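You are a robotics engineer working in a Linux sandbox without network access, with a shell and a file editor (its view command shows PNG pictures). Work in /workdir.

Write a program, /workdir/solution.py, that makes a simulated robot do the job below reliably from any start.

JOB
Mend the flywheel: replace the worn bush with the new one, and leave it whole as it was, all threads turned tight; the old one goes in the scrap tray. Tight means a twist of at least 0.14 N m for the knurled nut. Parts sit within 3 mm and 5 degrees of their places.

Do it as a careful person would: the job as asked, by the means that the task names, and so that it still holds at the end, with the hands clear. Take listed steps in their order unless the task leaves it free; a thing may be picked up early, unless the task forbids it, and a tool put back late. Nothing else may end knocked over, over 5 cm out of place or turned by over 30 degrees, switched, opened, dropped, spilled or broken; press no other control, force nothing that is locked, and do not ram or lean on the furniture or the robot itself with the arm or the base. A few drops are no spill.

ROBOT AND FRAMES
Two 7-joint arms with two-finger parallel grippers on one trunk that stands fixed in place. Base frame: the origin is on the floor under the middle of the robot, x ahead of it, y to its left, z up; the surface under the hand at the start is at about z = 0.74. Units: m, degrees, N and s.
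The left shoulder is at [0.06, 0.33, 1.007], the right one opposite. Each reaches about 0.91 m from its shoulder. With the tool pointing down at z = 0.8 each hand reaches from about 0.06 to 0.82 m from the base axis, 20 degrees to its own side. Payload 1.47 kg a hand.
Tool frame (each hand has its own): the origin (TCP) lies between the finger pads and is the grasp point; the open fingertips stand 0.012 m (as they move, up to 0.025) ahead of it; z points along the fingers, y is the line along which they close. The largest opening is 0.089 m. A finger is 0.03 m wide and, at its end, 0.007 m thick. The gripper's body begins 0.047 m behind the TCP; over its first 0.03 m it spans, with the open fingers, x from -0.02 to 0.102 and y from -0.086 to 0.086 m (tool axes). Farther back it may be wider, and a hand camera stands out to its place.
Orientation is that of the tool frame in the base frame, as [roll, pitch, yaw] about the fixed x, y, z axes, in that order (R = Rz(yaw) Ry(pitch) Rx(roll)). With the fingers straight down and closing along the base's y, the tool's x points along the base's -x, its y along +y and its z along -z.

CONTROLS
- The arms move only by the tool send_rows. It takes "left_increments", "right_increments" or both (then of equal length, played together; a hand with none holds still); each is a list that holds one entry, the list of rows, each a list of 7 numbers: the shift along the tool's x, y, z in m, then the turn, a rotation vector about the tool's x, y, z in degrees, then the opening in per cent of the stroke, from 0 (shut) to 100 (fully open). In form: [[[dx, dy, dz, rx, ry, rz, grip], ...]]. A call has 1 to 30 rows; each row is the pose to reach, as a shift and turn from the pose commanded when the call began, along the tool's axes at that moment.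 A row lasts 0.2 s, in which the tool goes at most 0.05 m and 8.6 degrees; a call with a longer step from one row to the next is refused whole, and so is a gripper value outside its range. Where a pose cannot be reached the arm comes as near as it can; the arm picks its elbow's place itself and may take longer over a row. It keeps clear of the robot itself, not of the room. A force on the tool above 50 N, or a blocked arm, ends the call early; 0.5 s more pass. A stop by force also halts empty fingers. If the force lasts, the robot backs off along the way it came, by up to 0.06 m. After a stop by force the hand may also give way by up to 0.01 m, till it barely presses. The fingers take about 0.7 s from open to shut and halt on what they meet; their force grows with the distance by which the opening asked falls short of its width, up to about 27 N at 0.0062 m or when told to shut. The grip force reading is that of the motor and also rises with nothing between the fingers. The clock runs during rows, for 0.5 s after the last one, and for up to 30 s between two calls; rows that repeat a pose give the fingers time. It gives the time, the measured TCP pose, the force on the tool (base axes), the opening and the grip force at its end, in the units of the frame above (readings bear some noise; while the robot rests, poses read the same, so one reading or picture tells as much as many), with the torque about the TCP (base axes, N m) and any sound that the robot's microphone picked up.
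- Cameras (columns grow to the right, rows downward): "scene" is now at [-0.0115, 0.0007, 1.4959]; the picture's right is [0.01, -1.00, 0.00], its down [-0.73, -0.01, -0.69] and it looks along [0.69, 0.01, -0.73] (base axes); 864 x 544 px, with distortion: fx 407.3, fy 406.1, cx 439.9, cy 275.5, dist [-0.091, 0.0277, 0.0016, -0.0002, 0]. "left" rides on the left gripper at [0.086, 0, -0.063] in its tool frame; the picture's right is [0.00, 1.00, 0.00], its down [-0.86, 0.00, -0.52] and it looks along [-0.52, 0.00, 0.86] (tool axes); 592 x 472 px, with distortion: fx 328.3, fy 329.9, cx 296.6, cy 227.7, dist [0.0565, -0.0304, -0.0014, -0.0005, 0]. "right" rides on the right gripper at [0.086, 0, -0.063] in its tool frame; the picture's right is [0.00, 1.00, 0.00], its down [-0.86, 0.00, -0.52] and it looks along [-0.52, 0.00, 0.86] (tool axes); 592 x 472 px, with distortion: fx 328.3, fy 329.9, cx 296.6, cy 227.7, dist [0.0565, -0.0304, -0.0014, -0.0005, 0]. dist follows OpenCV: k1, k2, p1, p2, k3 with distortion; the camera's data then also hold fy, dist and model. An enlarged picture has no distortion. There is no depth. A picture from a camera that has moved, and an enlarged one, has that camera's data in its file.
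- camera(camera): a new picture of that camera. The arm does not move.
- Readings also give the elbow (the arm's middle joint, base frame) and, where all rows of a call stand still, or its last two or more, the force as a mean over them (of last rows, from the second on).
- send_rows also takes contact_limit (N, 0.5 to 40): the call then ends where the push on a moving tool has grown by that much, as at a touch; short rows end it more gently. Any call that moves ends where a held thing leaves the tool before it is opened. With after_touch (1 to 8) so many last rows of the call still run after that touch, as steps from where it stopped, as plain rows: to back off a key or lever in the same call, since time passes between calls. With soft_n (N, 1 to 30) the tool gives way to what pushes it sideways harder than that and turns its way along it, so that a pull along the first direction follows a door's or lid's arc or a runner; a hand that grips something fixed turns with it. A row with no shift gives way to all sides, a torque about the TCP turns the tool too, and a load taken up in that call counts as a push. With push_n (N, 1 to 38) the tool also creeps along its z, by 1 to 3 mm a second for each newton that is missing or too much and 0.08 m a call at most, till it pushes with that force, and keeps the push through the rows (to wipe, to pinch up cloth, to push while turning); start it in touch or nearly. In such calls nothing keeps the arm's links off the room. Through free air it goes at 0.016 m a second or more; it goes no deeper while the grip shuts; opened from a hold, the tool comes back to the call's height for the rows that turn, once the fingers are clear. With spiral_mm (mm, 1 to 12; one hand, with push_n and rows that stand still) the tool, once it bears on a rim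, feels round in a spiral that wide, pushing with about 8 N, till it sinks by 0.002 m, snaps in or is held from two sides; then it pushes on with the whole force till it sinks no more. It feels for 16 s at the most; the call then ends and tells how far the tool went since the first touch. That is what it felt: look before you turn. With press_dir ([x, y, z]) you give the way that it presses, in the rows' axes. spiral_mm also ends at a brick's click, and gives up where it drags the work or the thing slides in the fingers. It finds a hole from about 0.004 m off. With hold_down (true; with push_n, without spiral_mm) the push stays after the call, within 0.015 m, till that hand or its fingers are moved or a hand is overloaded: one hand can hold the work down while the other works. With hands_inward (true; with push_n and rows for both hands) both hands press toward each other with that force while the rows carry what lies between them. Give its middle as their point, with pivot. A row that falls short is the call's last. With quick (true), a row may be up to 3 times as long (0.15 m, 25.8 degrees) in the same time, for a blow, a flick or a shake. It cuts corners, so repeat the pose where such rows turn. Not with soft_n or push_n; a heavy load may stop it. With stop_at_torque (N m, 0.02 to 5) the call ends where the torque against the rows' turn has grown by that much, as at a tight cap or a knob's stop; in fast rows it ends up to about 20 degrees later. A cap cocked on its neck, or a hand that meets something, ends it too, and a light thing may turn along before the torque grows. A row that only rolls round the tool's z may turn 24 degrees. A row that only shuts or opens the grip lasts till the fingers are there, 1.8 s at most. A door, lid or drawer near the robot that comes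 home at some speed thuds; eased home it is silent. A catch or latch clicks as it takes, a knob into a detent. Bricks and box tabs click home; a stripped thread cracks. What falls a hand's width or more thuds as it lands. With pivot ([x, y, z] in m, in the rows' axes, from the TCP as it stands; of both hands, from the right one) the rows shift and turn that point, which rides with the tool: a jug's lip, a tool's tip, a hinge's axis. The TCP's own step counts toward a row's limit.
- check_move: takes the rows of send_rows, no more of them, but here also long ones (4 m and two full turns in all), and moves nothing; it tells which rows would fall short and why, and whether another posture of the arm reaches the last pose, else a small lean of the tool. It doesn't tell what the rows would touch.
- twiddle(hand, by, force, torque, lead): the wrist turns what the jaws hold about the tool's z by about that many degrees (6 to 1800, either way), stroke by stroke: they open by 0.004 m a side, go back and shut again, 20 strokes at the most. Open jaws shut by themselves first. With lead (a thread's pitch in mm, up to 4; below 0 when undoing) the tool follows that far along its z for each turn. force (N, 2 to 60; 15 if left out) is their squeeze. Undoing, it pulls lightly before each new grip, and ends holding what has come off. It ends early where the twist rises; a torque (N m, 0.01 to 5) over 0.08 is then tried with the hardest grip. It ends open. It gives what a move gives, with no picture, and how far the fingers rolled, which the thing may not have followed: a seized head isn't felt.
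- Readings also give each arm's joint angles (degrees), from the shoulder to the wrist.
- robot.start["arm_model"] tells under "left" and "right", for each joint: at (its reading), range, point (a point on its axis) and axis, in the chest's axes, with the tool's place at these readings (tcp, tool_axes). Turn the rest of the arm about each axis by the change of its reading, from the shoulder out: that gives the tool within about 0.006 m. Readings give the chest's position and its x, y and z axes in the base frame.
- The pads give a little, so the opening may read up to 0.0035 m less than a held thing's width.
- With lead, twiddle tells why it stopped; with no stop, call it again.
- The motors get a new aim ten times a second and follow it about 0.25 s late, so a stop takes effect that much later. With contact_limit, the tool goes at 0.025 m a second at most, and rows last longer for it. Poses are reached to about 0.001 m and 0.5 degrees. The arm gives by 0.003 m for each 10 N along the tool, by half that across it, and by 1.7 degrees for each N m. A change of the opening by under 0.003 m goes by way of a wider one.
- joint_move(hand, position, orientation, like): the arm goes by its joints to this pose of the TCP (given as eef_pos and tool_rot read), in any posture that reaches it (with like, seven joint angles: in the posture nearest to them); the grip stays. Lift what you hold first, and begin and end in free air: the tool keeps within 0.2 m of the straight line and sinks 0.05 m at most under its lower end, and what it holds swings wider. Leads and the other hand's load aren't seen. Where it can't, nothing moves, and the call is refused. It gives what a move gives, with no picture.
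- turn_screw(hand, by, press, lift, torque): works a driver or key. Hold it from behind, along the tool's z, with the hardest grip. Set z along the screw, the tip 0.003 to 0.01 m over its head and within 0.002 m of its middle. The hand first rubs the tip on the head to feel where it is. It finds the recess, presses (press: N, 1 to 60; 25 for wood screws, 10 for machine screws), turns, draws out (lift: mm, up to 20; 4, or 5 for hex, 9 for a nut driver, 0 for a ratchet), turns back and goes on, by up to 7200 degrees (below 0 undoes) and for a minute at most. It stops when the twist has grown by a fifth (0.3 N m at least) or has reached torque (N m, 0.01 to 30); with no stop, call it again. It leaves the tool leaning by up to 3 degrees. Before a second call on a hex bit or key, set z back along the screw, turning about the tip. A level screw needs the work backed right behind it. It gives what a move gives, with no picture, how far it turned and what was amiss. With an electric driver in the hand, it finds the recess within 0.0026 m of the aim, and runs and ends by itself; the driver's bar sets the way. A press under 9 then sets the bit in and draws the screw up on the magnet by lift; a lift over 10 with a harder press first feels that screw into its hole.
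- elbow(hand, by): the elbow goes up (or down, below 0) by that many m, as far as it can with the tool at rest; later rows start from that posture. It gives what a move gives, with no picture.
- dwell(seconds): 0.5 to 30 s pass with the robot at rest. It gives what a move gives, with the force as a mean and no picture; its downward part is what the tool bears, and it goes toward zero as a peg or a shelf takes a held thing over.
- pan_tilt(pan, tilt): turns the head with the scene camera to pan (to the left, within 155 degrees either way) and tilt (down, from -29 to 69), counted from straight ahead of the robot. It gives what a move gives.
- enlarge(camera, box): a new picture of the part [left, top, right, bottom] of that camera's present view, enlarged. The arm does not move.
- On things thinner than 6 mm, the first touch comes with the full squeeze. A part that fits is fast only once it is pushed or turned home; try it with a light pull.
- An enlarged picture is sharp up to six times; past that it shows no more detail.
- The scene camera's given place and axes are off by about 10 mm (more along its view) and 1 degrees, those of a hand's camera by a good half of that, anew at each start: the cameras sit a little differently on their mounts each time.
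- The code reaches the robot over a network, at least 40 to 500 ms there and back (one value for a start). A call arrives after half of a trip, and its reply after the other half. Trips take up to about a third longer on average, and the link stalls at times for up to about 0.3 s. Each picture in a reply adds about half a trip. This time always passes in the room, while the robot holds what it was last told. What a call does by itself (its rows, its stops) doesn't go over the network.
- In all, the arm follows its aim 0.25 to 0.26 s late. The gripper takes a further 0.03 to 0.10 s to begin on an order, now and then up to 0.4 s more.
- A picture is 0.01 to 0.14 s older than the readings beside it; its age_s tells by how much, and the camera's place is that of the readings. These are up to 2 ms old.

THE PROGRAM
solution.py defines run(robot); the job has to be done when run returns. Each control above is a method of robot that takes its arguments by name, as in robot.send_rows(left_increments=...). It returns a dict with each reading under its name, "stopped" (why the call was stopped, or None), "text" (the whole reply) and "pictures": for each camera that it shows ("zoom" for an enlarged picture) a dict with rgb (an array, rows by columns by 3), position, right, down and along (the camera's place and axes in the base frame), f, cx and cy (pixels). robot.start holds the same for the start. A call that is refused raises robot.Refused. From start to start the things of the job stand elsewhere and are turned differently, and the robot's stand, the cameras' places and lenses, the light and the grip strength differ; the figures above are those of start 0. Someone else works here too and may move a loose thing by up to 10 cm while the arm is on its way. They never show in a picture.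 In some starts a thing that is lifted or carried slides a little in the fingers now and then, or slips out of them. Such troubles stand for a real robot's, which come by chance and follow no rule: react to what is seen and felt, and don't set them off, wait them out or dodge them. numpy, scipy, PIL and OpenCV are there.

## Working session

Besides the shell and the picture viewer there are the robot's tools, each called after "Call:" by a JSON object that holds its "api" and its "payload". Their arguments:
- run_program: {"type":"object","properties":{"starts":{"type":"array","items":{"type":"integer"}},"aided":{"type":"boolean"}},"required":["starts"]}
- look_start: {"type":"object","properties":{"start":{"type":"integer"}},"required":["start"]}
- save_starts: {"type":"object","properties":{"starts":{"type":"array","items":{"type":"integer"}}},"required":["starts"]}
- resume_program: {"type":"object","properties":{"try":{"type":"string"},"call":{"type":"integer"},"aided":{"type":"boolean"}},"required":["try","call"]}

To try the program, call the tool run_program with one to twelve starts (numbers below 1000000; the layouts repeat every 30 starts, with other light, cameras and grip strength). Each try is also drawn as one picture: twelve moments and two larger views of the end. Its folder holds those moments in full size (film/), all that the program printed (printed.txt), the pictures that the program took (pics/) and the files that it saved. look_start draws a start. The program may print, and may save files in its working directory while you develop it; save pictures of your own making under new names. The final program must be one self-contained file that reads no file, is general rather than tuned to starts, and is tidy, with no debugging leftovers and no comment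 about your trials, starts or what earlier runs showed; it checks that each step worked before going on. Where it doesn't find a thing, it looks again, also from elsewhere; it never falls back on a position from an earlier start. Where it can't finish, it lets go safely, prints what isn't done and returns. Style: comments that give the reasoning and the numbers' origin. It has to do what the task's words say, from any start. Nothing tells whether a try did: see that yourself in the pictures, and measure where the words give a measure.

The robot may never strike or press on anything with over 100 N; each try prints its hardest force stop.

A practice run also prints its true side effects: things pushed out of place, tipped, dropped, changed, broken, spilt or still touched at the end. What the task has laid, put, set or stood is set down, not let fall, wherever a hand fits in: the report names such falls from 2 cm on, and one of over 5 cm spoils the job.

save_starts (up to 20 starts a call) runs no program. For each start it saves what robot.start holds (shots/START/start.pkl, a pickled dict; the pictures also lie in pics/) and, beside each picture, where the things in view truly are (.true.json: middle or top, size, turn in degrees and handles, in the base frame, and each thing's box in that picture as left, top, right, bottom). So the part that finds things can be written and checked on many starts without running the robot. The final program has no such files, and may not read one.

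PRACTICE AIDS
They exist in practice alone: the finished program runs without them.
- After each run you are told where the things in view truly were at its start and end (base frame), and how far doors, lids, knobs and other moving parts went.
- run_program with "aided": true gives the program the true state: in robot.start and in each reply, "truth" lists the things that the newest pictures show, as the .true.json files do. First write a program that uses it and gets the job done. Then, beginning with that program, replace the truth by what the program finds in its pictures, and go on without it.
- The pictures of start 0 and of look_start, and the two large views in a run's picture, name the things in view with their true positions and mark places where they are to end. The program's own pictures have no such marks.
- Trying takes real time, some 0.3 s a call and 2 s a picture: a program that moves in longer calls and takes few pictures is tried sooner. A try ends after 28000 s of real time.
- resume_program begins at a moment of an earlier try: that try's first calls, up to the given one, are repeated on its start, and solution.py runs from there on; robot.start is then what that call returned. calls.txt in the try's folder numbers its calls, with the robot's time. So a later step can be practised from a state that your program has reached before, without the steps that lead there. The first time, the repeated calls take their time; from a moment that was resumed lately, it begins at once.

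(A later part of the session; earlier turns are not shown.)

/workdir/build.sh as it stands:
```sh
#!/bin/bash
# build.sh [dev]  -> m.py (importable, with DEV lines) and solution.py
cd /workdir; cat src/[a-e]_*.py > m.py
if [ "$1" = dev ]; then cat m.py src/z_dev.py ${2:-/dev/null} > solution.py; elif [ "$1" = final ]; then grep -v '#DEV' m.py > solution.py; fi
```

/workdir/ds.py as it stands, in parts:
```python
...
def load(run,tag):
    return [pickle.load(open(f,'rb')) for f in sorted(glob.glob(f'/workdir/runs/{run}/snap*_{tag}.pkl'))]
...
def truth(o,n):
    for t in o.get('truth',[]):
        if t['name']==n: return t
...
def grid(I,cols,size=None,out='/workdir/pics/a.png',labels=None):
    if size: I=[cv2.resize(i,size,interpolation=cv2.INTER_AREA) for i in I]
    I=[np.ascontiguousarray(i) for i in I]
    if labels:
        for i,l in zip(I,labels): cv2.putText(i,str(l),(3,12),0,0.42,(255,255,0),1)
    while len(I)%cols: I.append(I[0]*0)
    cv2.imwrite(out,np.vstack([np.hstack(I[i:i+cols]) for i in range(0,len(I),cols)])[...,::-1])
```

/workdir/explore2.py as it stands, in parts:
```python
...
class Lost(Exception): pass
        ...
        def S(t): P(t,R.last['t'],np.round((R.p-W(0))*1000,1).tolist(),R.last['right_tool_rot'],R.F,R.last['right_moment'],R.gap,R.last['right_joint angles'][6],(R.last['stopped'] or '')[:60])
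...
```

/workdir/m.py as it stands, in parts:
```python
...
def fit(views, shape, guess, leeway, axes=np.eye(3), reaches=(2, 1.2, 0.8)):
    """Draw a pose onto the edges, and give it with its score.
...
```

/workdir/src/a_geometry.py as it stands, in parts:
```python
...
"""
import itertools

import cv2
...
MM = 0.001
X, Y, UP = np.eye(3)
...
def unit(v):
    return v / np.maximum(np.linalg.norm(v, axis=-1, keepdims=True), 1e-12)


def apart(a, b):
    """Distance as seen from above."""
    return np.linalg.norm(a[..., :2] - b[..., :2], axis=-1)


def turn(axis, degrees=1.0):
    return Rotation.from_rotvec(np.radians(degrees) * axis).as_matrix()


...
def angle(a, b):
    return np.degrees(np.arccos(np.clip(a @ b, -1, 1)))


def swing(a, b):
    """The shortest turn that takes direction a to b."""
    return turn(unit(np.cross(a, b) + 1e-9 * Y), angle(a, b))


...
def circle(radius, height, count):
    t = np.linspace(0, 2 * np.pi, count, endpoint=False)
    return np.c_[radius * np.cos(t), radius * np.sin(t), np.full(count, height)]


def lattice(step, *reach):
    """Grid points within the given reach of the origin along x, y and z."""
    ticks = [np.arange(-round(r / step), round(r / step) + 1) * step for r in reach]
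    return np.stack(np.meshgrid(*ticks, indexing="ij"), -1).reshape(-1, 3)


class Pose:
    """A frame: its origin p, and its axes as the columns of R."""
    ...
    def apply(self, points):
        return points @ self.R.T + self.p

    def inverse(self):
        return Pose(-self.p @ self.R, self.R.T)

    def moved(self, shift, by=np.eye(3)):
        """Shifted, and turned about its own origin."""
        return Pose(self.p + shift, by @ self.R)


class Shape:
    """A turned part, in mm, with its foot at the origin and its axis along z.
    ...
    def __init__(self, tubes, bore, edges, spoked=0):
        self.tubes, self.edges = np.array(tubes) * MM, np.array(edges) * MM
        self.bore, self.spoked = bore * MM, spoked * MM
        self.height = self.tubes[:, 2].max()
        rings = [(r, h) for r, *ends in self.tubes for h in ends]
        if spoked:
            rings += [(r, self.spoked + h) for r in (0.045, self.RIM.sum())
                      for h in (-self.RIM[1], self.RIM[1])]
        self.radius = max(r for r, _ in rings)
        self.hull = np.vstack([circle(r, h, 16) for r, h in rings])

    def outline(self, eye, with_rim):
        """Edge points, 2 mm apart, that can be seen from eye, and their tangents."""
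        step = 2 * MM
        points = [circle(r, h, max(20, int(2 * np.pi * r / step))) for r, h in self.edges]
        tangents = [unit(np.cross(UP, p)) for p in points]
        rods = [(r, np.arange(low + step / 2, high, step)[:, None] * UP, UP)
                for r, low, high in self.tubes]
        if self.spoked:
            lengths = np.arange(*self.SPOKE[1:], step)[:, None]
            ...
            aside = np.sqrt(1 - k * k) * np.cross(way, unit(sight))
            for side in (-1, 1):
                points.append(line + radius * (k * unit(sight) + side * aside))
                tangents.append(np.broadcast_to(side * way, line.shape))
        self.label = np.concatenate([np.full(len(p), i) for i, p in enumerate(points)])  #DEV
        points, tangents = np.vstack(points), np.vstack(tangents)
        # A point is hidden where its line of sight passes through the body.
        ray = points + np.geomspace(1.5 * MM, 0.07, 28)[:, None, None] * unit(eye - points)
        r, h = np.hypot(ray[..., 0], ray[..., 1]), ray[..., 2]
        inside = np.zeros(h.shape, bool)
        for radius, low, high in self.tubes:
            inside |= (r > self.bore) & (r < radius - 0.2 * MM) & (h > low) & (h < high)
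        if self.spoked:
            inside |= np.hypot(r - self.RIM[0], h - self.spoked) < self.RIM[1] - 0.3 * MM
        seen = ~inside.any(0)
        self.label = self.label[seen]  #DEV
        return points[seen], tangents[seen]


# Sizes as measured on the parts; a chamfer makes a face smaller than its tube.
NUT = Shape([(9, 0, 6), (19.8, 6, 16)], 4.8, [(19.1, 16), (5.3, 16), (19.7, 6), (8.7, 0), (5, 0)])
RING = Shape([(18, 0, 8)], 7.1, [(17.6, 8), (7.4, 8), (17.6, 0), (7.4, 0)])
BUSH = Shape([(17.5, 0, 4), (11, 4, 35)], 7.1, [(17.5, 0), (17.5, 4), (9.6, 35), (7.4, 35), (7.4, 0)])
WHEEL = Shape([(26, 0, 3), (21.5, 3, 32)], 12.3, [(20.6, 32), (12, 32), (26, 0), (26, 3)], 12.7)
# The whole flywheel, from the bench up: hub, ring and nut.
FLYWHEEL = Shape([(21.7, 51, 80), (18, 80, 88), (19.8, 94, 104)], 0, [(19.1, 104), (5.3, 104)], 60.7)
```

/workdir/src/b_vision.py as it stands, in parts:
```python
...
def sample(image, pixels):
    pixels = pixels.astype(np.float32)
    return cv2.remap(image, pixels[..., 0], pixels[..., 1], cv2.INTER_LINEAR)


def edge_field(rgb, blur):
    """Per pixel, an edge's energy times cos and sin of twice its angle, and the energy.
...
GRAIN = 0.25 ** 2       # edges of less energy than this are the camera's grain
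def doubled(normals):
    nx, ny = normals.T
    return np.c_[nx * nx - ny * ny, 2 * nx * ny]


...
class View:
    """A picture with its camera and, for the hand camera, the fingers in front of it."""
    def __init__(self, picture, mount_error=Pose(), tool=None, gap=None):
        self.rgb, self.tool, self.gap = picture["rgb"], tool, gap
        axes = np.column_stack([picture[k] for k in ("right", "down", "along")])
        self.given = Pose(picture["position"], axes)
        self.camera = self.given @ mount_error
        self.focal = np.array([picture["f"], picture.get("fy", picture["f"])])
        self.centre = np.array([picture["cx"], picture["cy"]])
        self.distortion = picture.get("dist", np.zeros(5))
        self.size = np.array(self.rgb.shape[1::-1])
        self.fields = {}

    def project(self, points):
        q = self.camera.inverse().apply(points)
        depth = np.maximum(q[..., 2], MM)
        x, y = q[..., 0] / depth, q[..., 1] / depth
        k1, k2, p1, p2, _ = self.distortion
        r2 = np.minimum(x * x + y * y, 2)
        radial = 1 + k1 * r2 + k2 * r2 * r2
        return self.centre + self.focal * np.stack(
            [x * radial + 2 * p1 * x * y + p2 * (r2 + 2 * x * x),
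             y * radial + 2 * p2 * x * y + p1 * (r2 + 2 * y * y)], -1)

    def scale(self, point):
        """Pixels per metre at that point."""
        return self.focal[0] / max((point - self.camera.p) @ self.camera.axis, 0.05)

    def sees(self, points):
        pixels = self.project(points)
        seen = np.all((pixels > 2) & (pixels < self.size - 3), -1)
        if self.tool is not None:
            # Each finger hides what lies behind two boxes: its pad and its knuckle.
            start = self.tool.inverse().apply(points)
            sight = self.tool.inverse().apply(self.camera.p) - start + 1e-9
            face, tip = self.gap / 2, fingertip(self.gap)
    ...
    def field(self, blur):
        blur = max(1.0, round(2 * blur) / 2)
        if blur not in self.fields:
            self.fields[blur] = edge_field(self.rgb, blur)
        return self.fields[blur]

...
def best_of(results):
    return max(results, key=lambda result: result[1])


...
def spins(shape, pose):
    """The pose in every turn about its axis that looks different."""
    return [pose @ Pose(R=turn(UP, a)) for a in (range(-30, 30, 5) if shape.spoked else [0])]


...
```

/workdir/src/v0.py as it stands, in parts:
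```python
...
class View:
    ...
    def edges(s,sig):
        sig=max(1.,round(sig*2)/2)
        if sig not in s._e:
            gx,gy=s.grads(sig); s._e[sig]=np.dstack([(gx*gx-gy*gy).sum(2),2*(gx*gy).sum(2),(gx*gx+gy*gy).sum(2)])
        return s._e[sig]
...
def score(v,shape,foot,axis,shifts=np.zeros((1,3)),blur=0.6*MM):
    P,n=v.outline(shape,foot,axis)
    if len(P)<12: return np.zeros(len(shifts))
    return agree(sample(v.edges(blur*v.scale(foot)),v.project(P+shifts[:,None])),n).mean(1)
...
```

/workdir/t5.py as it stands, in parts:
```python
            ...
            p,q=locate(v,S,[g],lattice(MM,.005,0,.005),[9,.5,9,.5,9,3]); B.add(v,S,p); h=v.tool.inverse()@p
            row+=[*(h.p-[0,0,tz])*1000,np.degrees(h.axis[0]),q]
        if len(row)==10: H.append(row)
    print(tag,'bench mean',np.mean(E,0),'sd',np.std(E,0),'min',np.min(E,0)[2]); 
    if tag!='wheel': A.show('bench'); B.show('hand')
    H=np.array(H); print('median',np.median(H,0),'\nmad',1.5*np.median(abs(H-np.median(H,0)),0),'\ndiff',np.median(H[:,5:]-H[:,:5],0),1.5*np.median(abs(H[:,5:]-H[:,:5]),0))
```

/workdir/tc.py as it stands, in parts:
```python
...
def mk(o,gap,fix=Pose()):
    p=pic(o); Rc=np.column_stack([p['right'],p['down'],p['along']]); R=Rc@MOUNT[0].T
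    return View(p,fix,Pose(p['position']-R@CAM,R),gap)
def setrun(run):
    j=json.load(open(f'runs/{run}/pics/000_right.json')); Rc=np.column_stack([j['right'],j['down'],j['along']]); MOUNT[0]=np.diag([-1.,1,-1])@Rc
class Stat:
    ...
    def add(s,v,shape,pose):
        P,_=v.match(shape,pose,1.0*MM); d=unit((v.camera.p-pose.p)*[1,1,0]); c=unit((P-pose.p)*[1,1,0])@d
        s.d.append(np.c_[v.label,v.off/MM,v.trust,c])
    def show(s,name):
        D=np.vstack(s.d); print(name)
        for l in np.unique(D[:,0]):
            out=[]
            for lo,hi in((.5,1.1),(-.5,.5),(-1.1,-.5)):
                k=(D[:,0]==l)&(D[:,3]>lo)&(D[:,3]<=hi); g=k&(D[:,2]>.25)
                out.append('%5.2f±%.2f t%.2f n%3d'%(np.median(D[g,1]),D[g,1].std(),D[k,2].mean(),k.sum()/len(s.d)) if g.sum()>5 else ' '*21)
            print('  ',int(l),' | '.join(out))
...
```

```bash
cd /workdir && python - <<'E'
s=open('src/a_geometry.py').read()
s=s.replace("(5.3, 104)]","(5.7, 104)]").replace("[(19.1, 16), (5.3, 16), (19.7, 6)","[(19.15, 16), (5.65, 16), (19.8, 5.7)").replace("(9.6, 35)","(9.5, 35)").replace("[(18, 0, 8)], 7.1, [(17.6, 8)","[(18.3, 0, 8)], 7.1, [(17.6, 8)")
open('src/a_geometry.py','w').write(s)
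E
./build.sh; OMP_NUM_THREADS=1 python tc.py | sed -n '22,23p'
python - <<'E'
s=open('/workdir/t5.py').read()
s=s.replace("row+=[*(h.p-[0,0,tz])*1000,np.degrees(h.axis[0]),q]","row+=[*(p.apply(UP*S.height/2)-truth(o,n)['centre'])*1000,np.degrees(h.axis[0]),q] if truth(o,n) else []").replace("if tag!='wheel': A.show('bench'); B.show('hand')","if tag=='wheel': A.show('bench'); B.show('hand')")
open('/workdir/t5.py','w').write(s)
E
OMP_NUM_THREADS=1 python t5.py
cat > t6.py <<'E'
from tc import *
I=[]
for run in ['017_start31','016_start12']:
  for t in ['nutheldz','ringheldz','wheelheldz']:
    im=pic(load(run,t)[-2])['rgb'][60:400,140:450]; I.append(cv2.resize((255*(im/255)**.6).astype(np.uint8),None,fx=1.7,fy=1.7,interpolation=cv2.INTER_CUBIC))
grid(I,3)
E
python t6.py
```

```text
   0 -0.02±0.38 t0.65 n 19 | -0.01±0.37 t0.67 n 19 | -0.01±0.32 t0.72 n 18
   1  0.81±0.25 t0.47 n  6 |  0.93±0.32 t0.19 n  6 |  0.86±0.27 t0.24 n  5
nut bench mean [0.01 0.25 0.87] sd [0.41 0.36 0.01] min 0.8501839082123644
median [ 1.35  0.15 -1.22  0.09  0.76  1.33  0.21 -1.08  0.12  0.66] 
mad [0.93 0.65 0.52 0.39 0.03 0.73 0.16 0.5  0.32 0.06] 
diff [-0.06  0.01  0.19  0.05 -0.09] [0.6  0.6  0.41 0.52 0.13]
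ring bench mean [-0.07  0.22  0.88] sd [0.47 0.3  0.02] min 0.8419079685442121
median [ 0.65  0.23 -0.81  0.33  0.78  0.59  0.16 -0.81  0.15  0.67] 
mad [0.67 0.35 0.41 0.55 0.05 0.88 0.5  0.57 0.65 0.05] 
diff [-0.03  0.16 -0.03 -0.21 -0.11] [0.45 0.29 0.71 0.49 0.16]
new bench mean [0.   0.18 0.89] sd [0.43 0.32 0.03] min 0.8408085692262997
median [-0.09 -0.01 -0.09  0.91  0.89  0.01  0.34 -0.14  0.95  0.87] 
mad [0.51 0.79 0.27 0.12 0.02 0.53 0.24 0.34 0.16 0.01] 
diff [ 0.03  0.35  0.06  0.07 -0.03] [0.31 0.83 0.39 0.11 0.05]
wheel bench mean [0.2  0.16 0.59] sd [0.39 0.5  0.02] min 0.5592906624854389
bench
   0  0.54±0.66 t0.44 n 21 | -0.01±0.32 t0.76 n 21 |  0.64±0.21 t0.50 n 21
   1 -0.04±0.08 t0.96 n 12 |  0.18±0.30 t0.69 n 12 |  0.14±0.06 t0.67 n 12
   2  0.34±0.31 t0.22 n 27 | -0.07±0.38 t0.42 n  9 |                      
   3  0.43±0.47 t0.38 n 27 |  0.24±0.42 t0.33 n 22 |                      
   4                       | -0.08±0.14 t0.56 n  1 |                      
   5                       |                       |                      
   6                       | -0.27±0.35 t0.62 n 14 |                      
   7                       | -0.16±0.34 t0.68 n 14 |                      
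   8                       |                       |  0.21±0.24 t0.84 n  9
   9                       |                       | -0.05±0.31 t0.81 n  8
   10                       | -0.01±0.05 t0.97 n 13 |                      
   11                       | -0.11±0.07 t0.94 n 13 |                      
   12  0.60±0.50 t0.63 n 12 |                       |                      
   13  0.01±0.17 t0.90 n 12 |                       |                      
   14  0.01±0.10 t0.93 n 12 |                       |                      
   15  0.10±0.18 t0.90 n 12 |                       |                      
   16                       | -0.10±0.23 t0.88 n 13 |                      
   17                       | -0.09±0.06 t0.96 n 13 |                      
   18                       |                       | -0.17±0.30 t0.77 n  9
   19                       |                       |  0.18±0.32 t0.74 n  9
hand
   0  0.03±0.08 t0.45 n 21 |  0.02±0.17 t0.81 n 20 | -0.02±0.12 t0.80 n 21
   1 -0.25±0.16 t0.79 n 12 |  0.42±0.35 t0.77 n 12 | -0.38±0.26 t0.81 n 12
   2  0.53±0.25 t0.46 n 27 |  0.37±0.16 t0.84 n  8 |                      
   3 -0.66±0.37 t0.38 n 27 |  0.21±0.29 t0.76 n 10 |                      
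   4                       |  0.37±0.16 t0.86 n  0 |                      
   5                       |  0.33±0.13 t0.89 n  1 |                      
   6                       | -0.39±0.37 t0.38 n 12 |                      
   7                       | -0.29±0.39 t0.35 n 13 |                      
   8                       |                       | -0.13±0.18 t0.77 n  3
   9                       |                       | -0.03±0.17 t0.82 n  4
   10                       | -0.26±0.11 t0.92 n  6 |                      
   11                       |  0.04±0.07 t0.98 n  5 |                      
   12 -0.47±0.33 t0.74 n 11 |                       |                      
   13 -0.16±0.15 t0.91 n 12 |                       |                      
   14 -0.15±0.17 t0.92 n 12 |                       |                      
   15 -0.50±0.19 t0.72 n 11 |                       |                      
   16                       |  0.02±0.08 t0.98 n  6 |                      
   17                       | -0.27±0.14 t0.91 n  7 |                      
   18                       |                       | -0.01±0.16 t0.83 n  5
   19                       |                       | -0.20±0.26 t0.69 n  3
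median [ 2.86  0.3  -2.68  0.19  0.6   2.84  0.17 -2.59  0.11  0.58] 
mad [0.71 0.5  0.44 0.44 0.03 0.48 0.57 0.54 0.29 0.02] 
diff [-0.16 -0.05  0.25 -0.23 -0.03] [0.67 0.35 0.47 0.39 0.05]
```

View /workdir/pics/a.png

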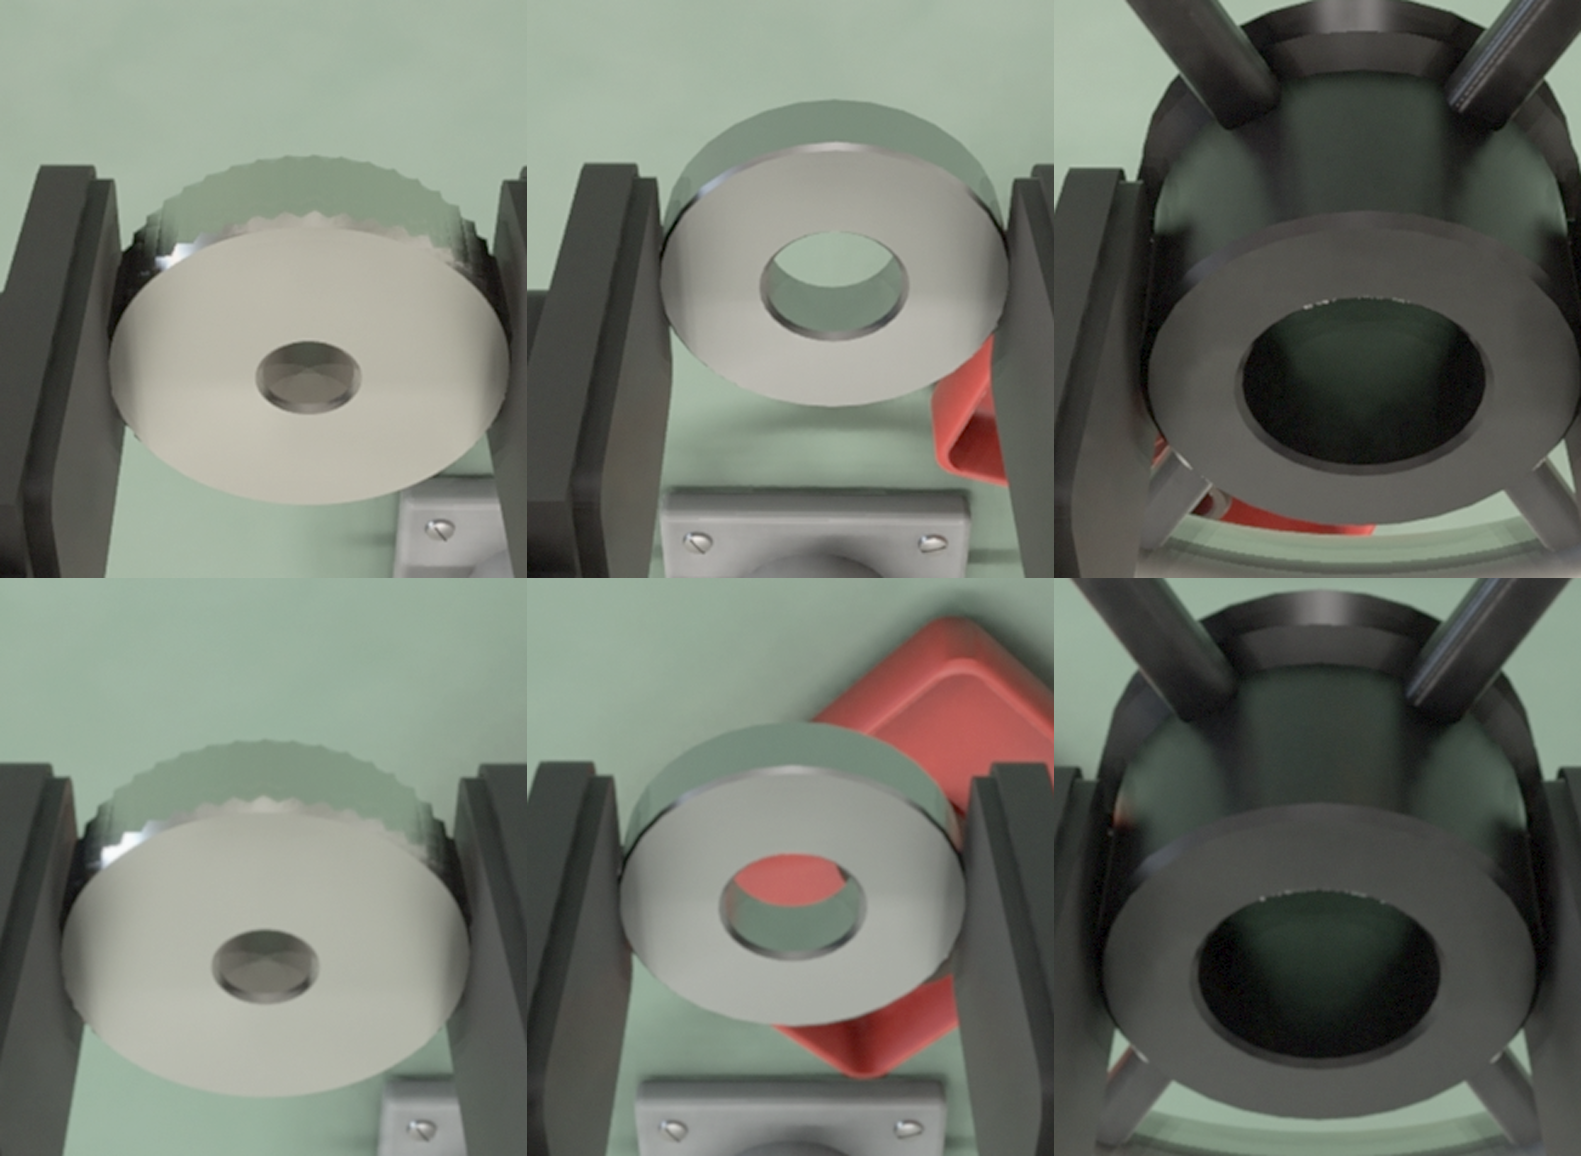

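```bash
cd /workdir && python - <<'E'
s=open('src/a_geometry.py').read()
s=s.replace("[(19.1, 104), (5.7, 104)]","[(19.1, 104), (4.7, 104)]").replace("[(19.15, 16), (5.65, 16), (19.8, 5.7)","[(19, 16), (5, 16), (19.6, 6.7)").replace("(9.5, 35)","(9.6, 35)").replace("[(18.3, 0, 8)], 7.1, [(17.6, 8)","[(18, 0, 8)], 7.1, [(17.5, 8)").replace("[(20.6, 32), (12, 32)","[(20, 32), (12, 32)")
open('src/a_geometry.py','w').write(s)
E
./build.sh; OMP_NUM_THREADS=1 python tc.py | sed -n '22,23p'
cat > t7.py <<'E'
from tc import *
C=pickle.load(open('cal2.pkl','rb')); I=[]
for tag,n,S,w in [('nut','knurled nut',NUT,.040),('ring','clutch ring',RING,.036),('new','new bush',BUSH,.022),('wheel','spoked wheel',WHEEL,.0427)]:
    acc=0;k=0
    for run in RUNS:
        setrun(run); fix=Pose(*C[run][:2]); O=load(run,tag+'heldz')
        if len(O)<2 or not truth(O[-2],n): continue
        o=O[-2]; v=mk(o,w,fix); g=Pose(truth(o,n)['centre']-UP*S.height/2,turn(UP,30))
        if truth(o,n)['tilt']>0: continue
        ax=swing(UP,unit(v.camera.p-g.apply(UP*S.height)))
        p,q=fit([v],S,g,[9,9,.001,.001,.001,.001],ax)
        if S.spoked: p,q=fit([v],S,p,[.001,.001,.001,.001,.001,3])
        rows=[]
        for (r,h),mode in zip(S.edges[:4],{'nut':'rrh','ring':'rrhh','new':'hhrr','wheel':'rrhh'}[tag]):
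            offs=np.arange(-30,31)*0.1*MM
            P=np.array([circle(r+d,h,360) if mode=='r' else circle(r,h+d,360) for d in offs])+p.p
            rows.append(np.sqrt(sample(v.field(1),v.project(P))[...,2]).clip(0,1))
        while len(rows)<4: rows.append(0*rows[0])
        acc=acc+np.vstack(rows);k+=1
    im=cv2.resize((acc/k*330).clip(0,255).astype(np.uint8),None,fx=1.25,fy=3,interpolation=cv2.INTER_LINEAR); im=np.dstack([im]*3)
    for j in range(4):
        for d in(-20,-10,0,10,20): im[(j*61+30+d)*3+1,::6 if d else 2]=(255,0,0)
        im[j*61*3]=(0,255,0)
    im[:,0]=(0,255,0); I.append(im); print(tag,S.edges[:4].tolist())
grid(I,4)
E
OMP_NUM_THREADS=1 python t7.py
```

```text
   0 -0.01±0.39 t0.65 n 19 | -0.01±0.37 t0.67 n 19 | -0.03±0.31 t0.72 n 18
   1 -0.08±0.29 t0.87 n  6 |  0.13±0.36 t0.78 n  6 |  0.33±0.40 t0.73 n  5
nut [[0.019, 0.016], [0.005, 0.016], [0.019600000000000003, 0.0067], [0.0087, 0.0]]
ring [[0.0175, 0.008], [0.0074, 0.008], [0.0176, 0.0], [0.0074, 0.0]]
new [[0.0175, 0.0], [0.0175, 0.004], [0.0096, 0.035], [0.0074, 0.035]]
wheel [[0.02, 0.032], [0.012, 0.032], [0.026000000000000002, 0.0], [0.026000000000000002, 0.003]]
```

View /workdir/pics/a.png

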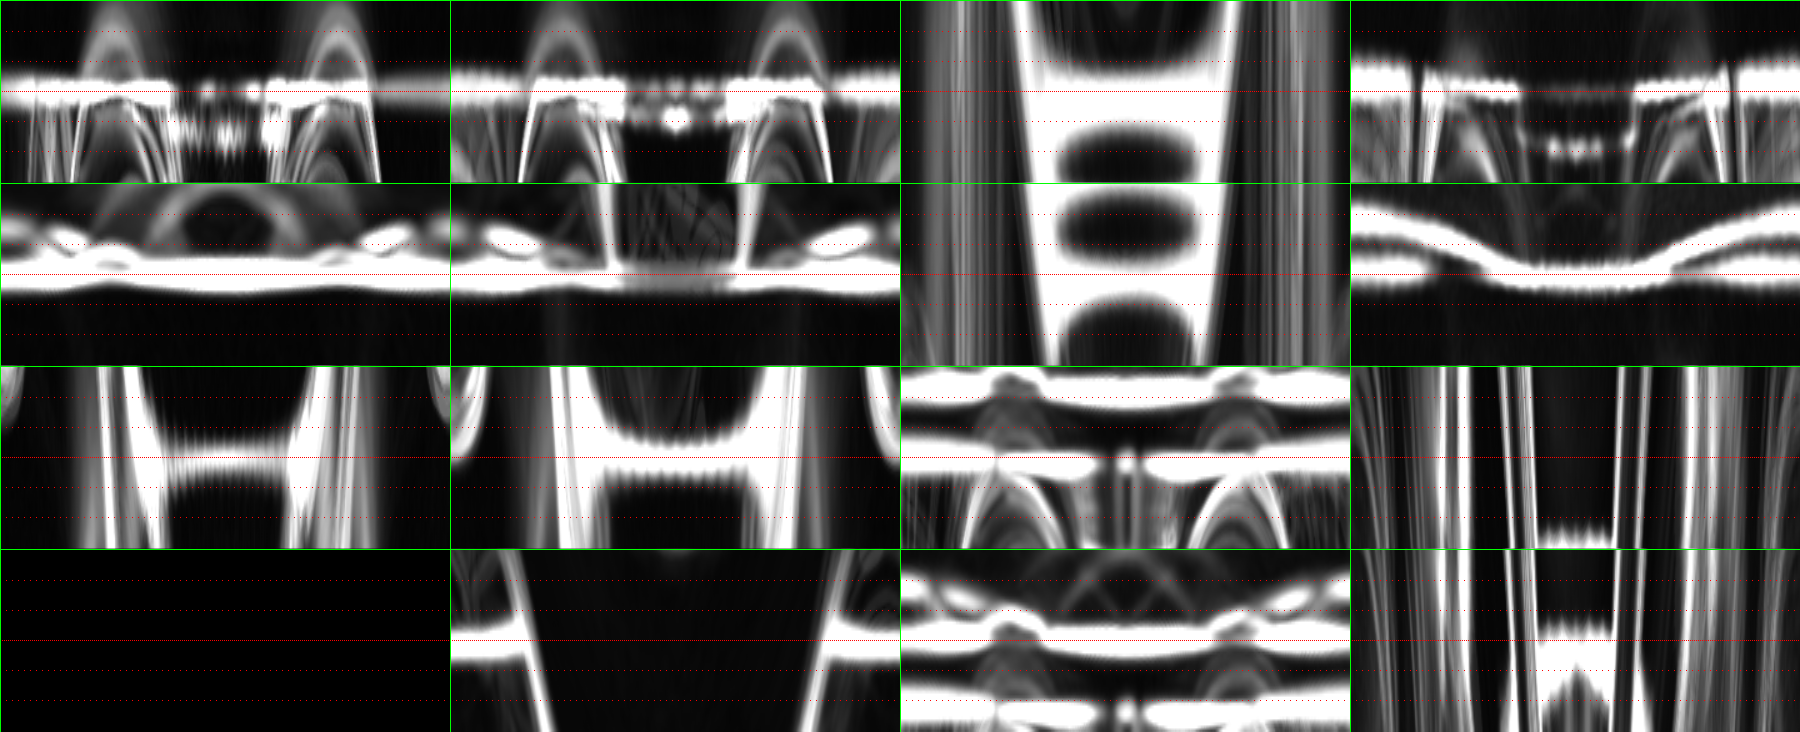

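```bash
cd /workdir && python - <<'E'
s=open('src/a_geometry.py').read()
i=s.index('NUT = Shape'); 
s=s[:i]+'''NUT = Shape([(9, 0, 6), (19.8, 6, 16)], 4.8,
            [(19, 16), (19.7, 15.3), (5, 16), (19.6, 6.8), (8.7, 0), (5, 0)])
RING = Shape([(18, 0, 8)], 7.2, [(17.5, 8), (18, 7.5), (7.5, 8), (18, 0.5), (7, 0.5)])
BUSH = Shape([(17.5, 0, 4), (10.9, 4, 35)], 7.2,
             [(17.5, 0), (17.5, 4), (9.65, 35), (7.5, 35), (7.5, 0)])
WHEEL = Shape([(26, 0, 3), (21.7, 3, 31), (20, 31, 32)], 11.6,
              [(20, 32), (21, 31), (12, 32), (11.2, 31.2), (26, 3.3)], 12.7)
# The whole flywheel, from the bench up: hub, ring and nut.
FLYWHEEL = Shape([(21.7, 51, 80), (18, 80, 88), (19.8, 94, 104)], 0,
                 [(19.1, 104), (4.7, 104)], 60.7)
'''
open('src/a_geometry.py','w').write(s)
E
./build.sh; sed -i "s/if tag=='wheel': A.show('bench'); B.show('hand')/if tag=='wheel': B.show('hand')/" t5.py; OMP_NUM_THREADS=1 python t5.py
```

```text
nut bench mean [-0.11  0.26  0.93] sd [0.41 0.35 0.01] min 0.9074530725979696
median [ 0.11  0.12 -0.25  0.34  0.74  0.13  0.22 -0.1   0.3   0.66] 
mad [0.36 0.64 0.35 0.09 0.02 0.36 0.18 0.28 0.15 0.03] 
diff [-0.09  0.01  0.09 -0.01 -0.09] [0.34 0.59 0.56 0.07 0.13]
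ring bench mean [0.02 0.21 0.89] sd [0.48 0.32 0.01] min 0.8597384968849235
median [ 0.64  0.21 -0.64  0.47  0.71  0.53  0.12 -0.82  0.31  0.59] 
mad [0.51 0.39 0.29 0.19 0.04 0.58 0.48 0.44 0.11 0.05] 
diff [ 0.1   0.11 -0.02 -0.18 -0.11] [0.38 0.26 0.47 0.27 0.17]
new bench mean [-0.01  0.18  0.89] sd [0.44 0.32 0.03] min 0.8358794296068716
median [ 0.19 -0.04 -0.38  0.38  0.89  0.31  0.33 -0.41  0.44  0.85] 
mad [0.48 0.85 0.26 0.15 0.01 0.47 0.23 0.45 0.09 0.03] 
diff [ 0.02  0.35  0.04  0.02 -0.03] [0.24 0.83 0.4  0.06 0.05]
wheel bench mean [0.18 0.17 0.65] sd [0.38 0.5  0.02] min 0.6106278878164272
hand
   0 -0.01±0.05 t0.45 n 20 |  0.01±0.16 t0.79 n 20 |  0.13±0.13 t0.78 n 20
   1 -0.01±0.07 t0.52 n 21 | -0.00±0.41 t0.50 n 20 | -0.02±0.16 t0.66 n 12
   2 -0.02±0.13 t0.85 n 12 |  0.49±0.37 t0.60 n 12 |  0.02±0.03 t0.94 n 12
   3 -0.07±0.20 t0.81 n 11 | -0.19±0.13 t0.88 n 11 | -0.16±0.05 t0.85 n 11
   4  0.04±0.29 t0.59 n 27 |  0.81±0.22 t0.37 n  8 |                      
   5                       |  0.91±0.05 t0.26 n  1 |                      
   6                       |  0.92±0.04 t0.32 n  1 |                      
   7                       | -0.19±0.36 t0.66 n 10 |                      
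   8                       | -0.21±0.38 t0.57 n 11 |                      
   11                       |                       | -0.02±0.11 t0.85 n  2
   12                       |                       |  0.01±0.15 t0.87 n  4
   13                       |  0.01±0.06 t0.99 n  6 |                      
   14                       | -0.07±0.06 t0.97 n  5 |                      
   15 -0.14±0.21 t0.89 n 10 |                       |                      
   16 -0.30±0.10 t0.88 n 12 |                       |                      
   17 -0.32±0.14 t0.88 n 12 |                       |                      
   18 -0.14±0.16 t0.91 n 10 |                       |                      
   19                       | -0.10±0.10 t0.96 n  6 |                      
   20                       |  0.02±0.08 t0.99 n  7 |                      
   21                       |                       | -0.01±0.11 t0.89 n  5
   22                       |                       | -0.09±0.22 t0.82 n  2
median [ 0.29  0.18 -0.4   0.41  0.64  0.42  0.12 -0.46  0.37  0.6 ] 
mad [0.52 0.36 0.47 0.22 0.01 0.55 0.52 0.35 0.15 0.02] 
diff [ 0.05 -0.01  0.02 -0.04 -0.03] [0.52 0.41 0.53 0.09 0.04]
```

```bash
cd /workdir && sed -i 's/\[(17.5, 8), (18, 7.5), (7.5, 8), (18, 0.5), (7, 0.5)\]/[(17.4, 8), (17.9, 7.5), (7.45, 8), (17.9, 0.5), (7, 0.5)]/; s/(21.7, 3, 31)/(21.4, 3, 31)/' src/a_geometry.py && ./build.sh && cat > t8.py <<'E'
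from tc import *
def tints(rgb):
    im=np.log(cv2.GaussianBlur(rgb.astype(np.float32),(0,0),1)+8); return np.dstack([im[...,0]-im[...,1],im[...,2]-im[...,1],im[...,1]])
for s in range(30):
    o=pickle.load(open(f'shots/{s}/start.pkl','rb')); v=View(o['pictures']['scene']); T=tints(v.rgb)
    tr=json.load(open(f'shots/{s}/pics/000_scene.true.json')); tr=tr['things'] if isinstance(tr,dict) else tr; K={t['name']:t for t in tr}
    B=sample(T,v.project(lattice(0.01,0.1,0.25,0)+[0.47,0,.74])[None])[0]; b=np.median(B,0); sd=1.5*np.median(abs(B-b),0)
    def at(p): return sample(T,v.project(np.array(p))[None,None])[0,0]-b
    w=np.array(K['spoked wheel']['centre']) if 'spoked wheel' in K else np.zeros(3)
    L=sample(T,v.project(lattice(0.01,0,0.15,0.05)+w+[0.23,0.05,0.08])[None])[0]; L=L[L[:,2]>np.percentile(L[:,2],70)]
    if s%2==0 or s in(9,): print(s,o['head pan, tilt'],'reach %.3f'%apart(w,np.array([.06,-.33])),b,sd,'leaf',np.median(L,0)-b,'bush',at(K['new bush']['centre']) if 'new bush' in K else '','tray',at(K['scrap tray']['centre'])[:2] if 'scrap tray' in K else '')
    elif apart(w,np.array([.06,-.33]))>0.68: print(s,'reach %.3f'%apart(w,np.array([.06,-.33])))
    if s==0: print([t for t in tr if 'leaflet' in t['name']][:1], [ (j['range']) for j in o['arm_model']['right']['joints']] if 'joints' in o['arm_model']['right'] else o['arm_model']['right'].keys())
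E
OMP_NUM_THREADS=1 python t8.py; grep -h leaflet runs/017_start31/log.txt | head -2
```

```text
0 [0.5, 46.5] reach 0.689 [-0.19 -0.23  5.04] [0.01 0.01 0.03] leaf [0.2  0.09 0.31] bush [-0.   -0.01 -0.08] tray 
[] dict_keys(['at', 'range', 'point', 'axis', 'slides', 'tcp', 'tool_axes'])
2 [9.5, 52.3] reach 0.622 [-0.13 -0.22  4.85] [0.01 0.01 0.05] leaf [0.21 0.1  0.42] bush [ 0.39 -1.   -0.69] tray [1.27 0.06]
4 [-3.3, 49.2] reach 0.620 [-0.19 -0.17  4.81] [0.01 0.01 0.06] leaf [0.21 0.1  0.39] bush [ 0.31 -0.79 -0.52] tray [1.27 0.07]
5 reach 0.680
6 [3.7, 49.2] reach 0.667 [-0.24 -0.16  4.87] [0.01 0.   0.04] leaf [0.22 0.1  0.38] bush [ 0.02  0.   -0.18] tray 
7 reach 0.680
8 [1.0, 51.1] reach 0.601 [-0.2  -0.18  4.97] [0.01 0.01 0.06] leaf [0.21 0.1  0.4 ] bush [ 0.32 -0.66 -0.39] tray [1.07 0.11]
9 [7.8, 46.7] reach 0.689 [-0.18 -0.18  5.05] [0.01 0.01 0.04] leaf [0.21 0.09 0.33] bush [ 0.02 -0.01 -0.17] tray [0.21 0.1 ]
10 [-4.3, 50.2] reach 0.601 [-0.08 -0.23  4.86] [0.01 0.01 0.1 ] leaf [0.2  0.1  0.43] bush [ 0.34 -0.74 -0.6 ] tray [1.26 0.07]
12 [5.8, 51.0] reach 0.667 [-0.19 -0.19  4.9 ] [0.01 0.01 0.09] leaf [0.21 0.1  0.39] bush [ 0.22 -0.23 -0.24] tray [1.1  0.08]
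14 [-7.8, 49.4] reach 0.601 [-0.17 -0.17  5.01] [0.01 0.01 0.05] leaf [0.2  0.09 0.34] bush [ 0.34 -0.75 -0.53] tray 
16 [-8.7, 50.4] reach 0.571 [-0.3  -0.12  4.85] [0.01 0.01 0.05] leaf [0.21 0.11 0.42] bush [ 0.27 -0.32 -0.24] tray [1.19 0.07]
18 [0.6, 51.2] reach 0.622 [-0.2  -0.16  5.03] [0.01 0.01 0.05] leaf [0.2  0.08 0.25] bush [ 0.33 -0.46 -0.06] tray [1.24 0.06]
20 [-4.9, 49.1] reach 0.601 [-0.17 -0.2   4.73] [0.01 0.01 0.06] leaf [0.21 0.1  0.4 ] bush [ 0.34 -0.52 -0.65] tray 
21 reach 0.680
22 [-11.3, 50.4] reach 0.584 [-0.17 -0.14  5.11] [0.01 0.01 0.08] leaf [0.2  0.09 0.38] bush [ 0.   -0.   -0.14] tray [0.97 0.1 ]
23 reach 0.680
24 [-8.3, 48.6] reach 0.601 [-0.13 -0.16  5.1 ] [0.01 0.01 0.05] leaf [0.19 0.08 0.28] bush [ 0.25 -0.46 -0.39] tray 
26 [-4.8, 48.9] reach 0.648 [-0.12 -0.23  4.79] [0.01 0.01 0.05] leaf [0.2  0.1  0.34] bush [ 0.07 -0.08 -0.24] tray [1.   0.11]
28 [4.9, 48.2] reach 0.622 [-0.17 -0.2   4.82] [0.01 0.   0.05] leaf [0.21 0.1  0.38] bush [ 0.43 -0.94 -0.84] tray 
29 reach 0.695
   cal 10.5 flywheel leaflet [0.862, 0.003, 0.873] -98.0 0 rel [ 0.3252  0.1054 -0.0984] [0.42, 0.193, 0.265]
```

```bash
cd /workdir && python - <<'E'
s=open('src/a_geometry.py').read()
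i=s.index("        rings = [(r, h) for r, *ends"); j=s.index("    def outline(self, eye")
s=s[:i]+'''        self.radius = self.RIM.sum() if spoked else self.tubes[:, 0].max()
        self.middle = self.height / 2 * UP
        cells = lattice(2 * MM, self.radius, self.radius, self.height / 2) + self.middle
        self.body = np.vstack([circle(r, h, 48) for r, *ends in self.tubes for h in ends]
                              + [cells[self.contains(cells)]])
        if spoked:
            lengths = np.arange(*self.SPOKE[1:], 2 * MM)[:, None]
            self.body = np.vstack([self.body] + [lengths * way + (self.spoked + self.SPOKE[0]) * UP
                                                 for way in circle(1, 0, 6)])

    def contains(self, points):
        """Which points lie in a tube or the rim, deeper than the edges themselves."""
        r, h = np.hypot(points[..., 0], points[..., 1]), points[..., 2]
        inside = np.zeros(h.shape, bool)
        for radius, low, high in self.tubes:
            inside |= (r >= self.bore) & (r < radius - 0.2 * MM) & (h >= low) & (h <= high)
        if self.spoked:
            inside |= np.hypot(r - self.RIM[0], h - self.spoked) < self.RIM[1] - 0.3 * MM
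        return inside

'''+s[j:]
i=s.index("        r, h = np.hypot(ray"); j=s.index("        self.label = self.label[seen]")
s=s[:i]+"        seen = ~self.contains(ray).any(0)\n"+s[j:]
s+='''# The bare stand: base plate (a square, taken as round), cone, collar, spindle, M8 tip.
STAND = Shape([(56, 0, 8), (23, 8, 36), (12, 36, 44), (6, 44, 87), (4, 87, 98)], 0, [])
TRAY = np.array([0.11, 0.085, 0.022])
TRAY_FLOOR = 0.004


def tray_body():
    points = lattice(2 * MM, *TRAY[:2] / 2, 0)
    wall = np.any(np.abs(points[:, :2]) > TRAY[:2] / 2 - 4 * MM, 1)
    return np.vstack([points + TRAY_FLOOR * UP, points[wall] + TRAY[2] * UP])
'''
open('src/a_geometry.py','w').write(s)

s=open('src/b_vision.py').read()
s=s.replace('''        self.fields = {}

''','''        self.fields = {}

    @functools.cached_property
    def colours(self):
        """Masks of the bench's green, the tray's red and the new bush's brass.

        They go by the logs of red and of blue over green, which shadows leave alone.
        The bench is the least red thing in view and even to 0.01; the leaflet, which
        comes next, is 0.2 off. The tray's red is near 1, the brass's blue near -1.
        """
        logs = np.log(cv2.GaussianBlur(self.rgb.astype(np.float32), (0, 0), 1.2) + 8)
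        red, blue = logs[..., 0] - logs[..., 1], logs[..., 2] - logs[..., 1]
        bench = red < np.percentile(red, 30)
        masks = {"green": np.hypot(red - np.median(red[bench]), blue - np.median(blue[bench])) < 0.09,
                 "red": (red > 0.55) & (blue > -0.4),
                 "brass": (blue < -0.6) & (red < 0.5)}
        return {name: mask.astype(np.float32) for name, mask in masks.items()}

    def shows(self, colour, points):
        """Which of the points, a list or a grid of them, are seen in that colour."""
        shown = sample(self.colours[colour], self.project(points)).reshape(points.shape[:-1])
        return (shown > 0.5) & self.sees(points)

''',1)
s+='''

def hunches(view, shape, around):
    """Poses, lying any way, that would explain the edges within 0.12 m of a point.

    The picture is redrawn true to scale on planes across the line of sight, and
    the outline for each direction of the part's axis is slid over them.
    """
    cell, eye = 1.25 * MM, view.camera.p
    distance = np.linalg.norm(around - eye)
    facing = swing(UP, unit(around - eye))
    half = int(np.hypot(shape.radius, shape.height / 2) * 1.15 / cell)
    side = 2 * (96 + half) + 1
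    grid = lattice(cell, side // 2 * cell, side // 2 * cell, 0).reshape(side, side, 3)
    planes = []
    for share in (0.85, 0.95, 1.05, 1.17):
        points = Pose(eye + share * (around - eye), facing).apply(grid)
        field = edge_field(sample(cv2.blur(view.rgb, (3, 3)), view.project(points)), 1.0)
        field = field[..., :2] / (field[..., 2:] + GRAIN) * view.sees(points)[..., None]
        planes.append((points[half:, half:], field))
    # Axis directions about 14 degrees apart, on a sunflower spiral. A wheel can
    # only lie about flat, on either face.
    count = 200
    ways = [Pose(R=turn(UP, 137.5 * k) @ turn(Y, np.degrees(np.arccos(1 - 2 * k / count))))
            for k in range(count + 1)]
    if shape.spoked:
        ways = [spin for way in ways if abs(way.axis[2]) > 0.75 for spin in spins(shape, way)[::2]]
    found = []
    for way in ways:
        centred = way.moved(-way.R @ shape.middle)
        local = Pose(R=facing.T) @ centred
        points, tangents = shape.outline(local.inverse().apply(-distance * UP), True)
        at, ahead = (q[:, :2] * distance / (distance + q[:, 2:])
                     for q in (local.apply(points), local.apply(points + MM * tangents)))
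        template = np.zeros((2 * half + 1, 2 * half + 1, 2), np.float32)
        np.add.at(template, tuple(np.clip(np.round(at / cell), -half, half).astype(int).T + half),
                  doubled(unit(ahead - at) * [1, -1]) / len(at))
        for places, field in planes:
            _, score, _, (column, row) = cv2.minMaxLoc(cv2.matchTemplate(field, template, cv2.TM_CCORR))
            found.append((centred.moved(places[row, column]), score))
    # Only the best few at any one place, so that a look-alike can't crowd out the rest.
    kept = []
    for pose, _ in sorted(found, key=lambda result: -result[1]):
        sight = unit(pose.apply(shape.middle) - eye)
        if len(kept) < 40 and sum(angle(sight, other) < 3 for _, other in kept) < 8:
            kept.append((pose, sight))
    return kept


def hunt(views, shape, around, plausible):
    """The pose, lying any way, that all views bear out best, and its score."""
    tried = []
    for view in views:
        for pose, sight in hunches(view, shape, around):
            shifts = np.arange(-0.03, 0.03, 1.5 * MM)[:, None] * sight
            scores = sum(other.scores(shape, pose, shifts, 1.2 * MM) for other in views)
            tried.append((pose.moved(shifts[scores.argmax()]), scores.max()))
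    tried = sorted((t for t in tried if plausible(t[0])), key=lambda result: -result[1])
    fits = [fit(views, shape, pose, [10] * 3 + [20] * 3, reaches=(4, 3, 2, 1.5, 1, 0.8))
            for pose, _ in tried[:12]]
    return best_of([result for result in fits if plausible(result[0])] + [(None, 0)])


def find_tray(view, around, reach):
    """The tray's pose, or None: its rectangle laid over the most red and the least green."""
    cell, half = 2.5 * MM, 30
    side = 2 * round(reach / cell) + 1
    # At half its height the near wall's foot and the far wall's rim stand out alike.
    grid = (around + lattice(cell, reach, reach, 0)).reshape(side, side, 3)
    red, green = (view.shows(colour, grid + TRAY[2] / 2 * UP) for colour in ("red", "green"))
    votes = red.astype(np.float32) - green
    patch = lattice(cell, half * cell, half * cell, 0).reshape(2 * half + 1, -1, 3)
    found = []
    for yaw in range(0, 180, 5):
        inside = np.all(np.abs(patch @ turn(UP, yaw)) <= TRAY / 2 + 3 * MM, -1)
        _, share, _, (column, row) = cv2.minMaxLoc(cv2.filter2D(votes, -1, inside / inside.sum()))
        found.append((Pose(grid[row, column], turn(UP, yaw)), share))
    pose, share = best_of(found)
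    find_tray.share = share  #DEV
    return pose if share > 0.25 else None
'''
open('src/b_vision.py','w').write(s)
s=open('src/a_geometry.py').read().replace("import itertools\n","import functools\nimport itertools\n"); open('src/a_geometry.py','w').write(s)
E
./build.sh; cat >> tc.py <<'E'
def draw(v,shape,pose,im=None,col=(255,0,255)):
    if im is None: im=v.rgb.copy()
    for u in v.project(v.outline(shape,pose)[0]): cv2.circle(im,tuple(np.round(u).astype(int)),0 if v.scale(pose.p)<1200 else 1,col,-1)
    return im
E
cat > t9.py <<'E'
from tc import *
import time
C=pickle.load(open('cal2.pkl','rb')); I=[]
for run in ['017_start31','016_start23']:
    setrun(run); fix=Pose(*C[run][:2]); O=load(run,'cal'); V=[mk(O[i],.089,fix) for i in (1,6,7)]; w=C[run][2]
    for S,n in[(BUSH,'new bush'),(NUT,'knurled nut'),(RING,'clutch ring'),(WHEEL,'spoked wheel')]:
        t=time.time(); p,q=hunt(V,S,w+0.05*UP,lambda p:p.apply(S.body)[:,2].min()>.735); print(n,round(time.time()-t,1),round(q,2),p.apply(S.middle)*1000,p.axis,truth(O[1],n)['centre'])
        I.append(draw(V[1],S,p))
grid(I,4,(474,378))
E
OMP_NUM_THREADS=1 python t9.py
```

```text
new bush 8.7 0.47 [ 619.53 -109.87  823.64] [ 0.05 -0.3  -0.95] [0.673, 0.011, 0.757]
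knurled nut 9.0 0.77 [ 617.2  -102.75  836.06] [0. 0. 1.] [0.617, -0.103, 0.836]
clutch ring 9.0 0.57 [ 617.97 -102.68  842.77] [-0.11 -0.01 -0.99] [0.617, -0.103, 0.824]
spoked wheel 20.7 0.41 [ 617.18 -102.84  804.22] [0. 0. 1.] [0.617, -0.103, 0.804]
new bush 9.5 0.45 [ 716.74 -153.68  829.37] [-0.02 -0.16 -0.99] [0.692, -0.065, 0.757]
knurled nut 8.9 0.77 [ 717.02 -152.62  835.98] [0.01 0.   1.  ] [0.717, -0.153, 0.836]
clutch ring 8.2 0.57 [ 717.78 -152.39  842.65] [-0.11 -0.02 -0.99] [0.717, -0.153, 0.824]
spoked wheel 19.4 0.4 [ 716.94 -152.64  804.23] [ 0. -0.  1.] [0.717, -0.153, 0.804]
```

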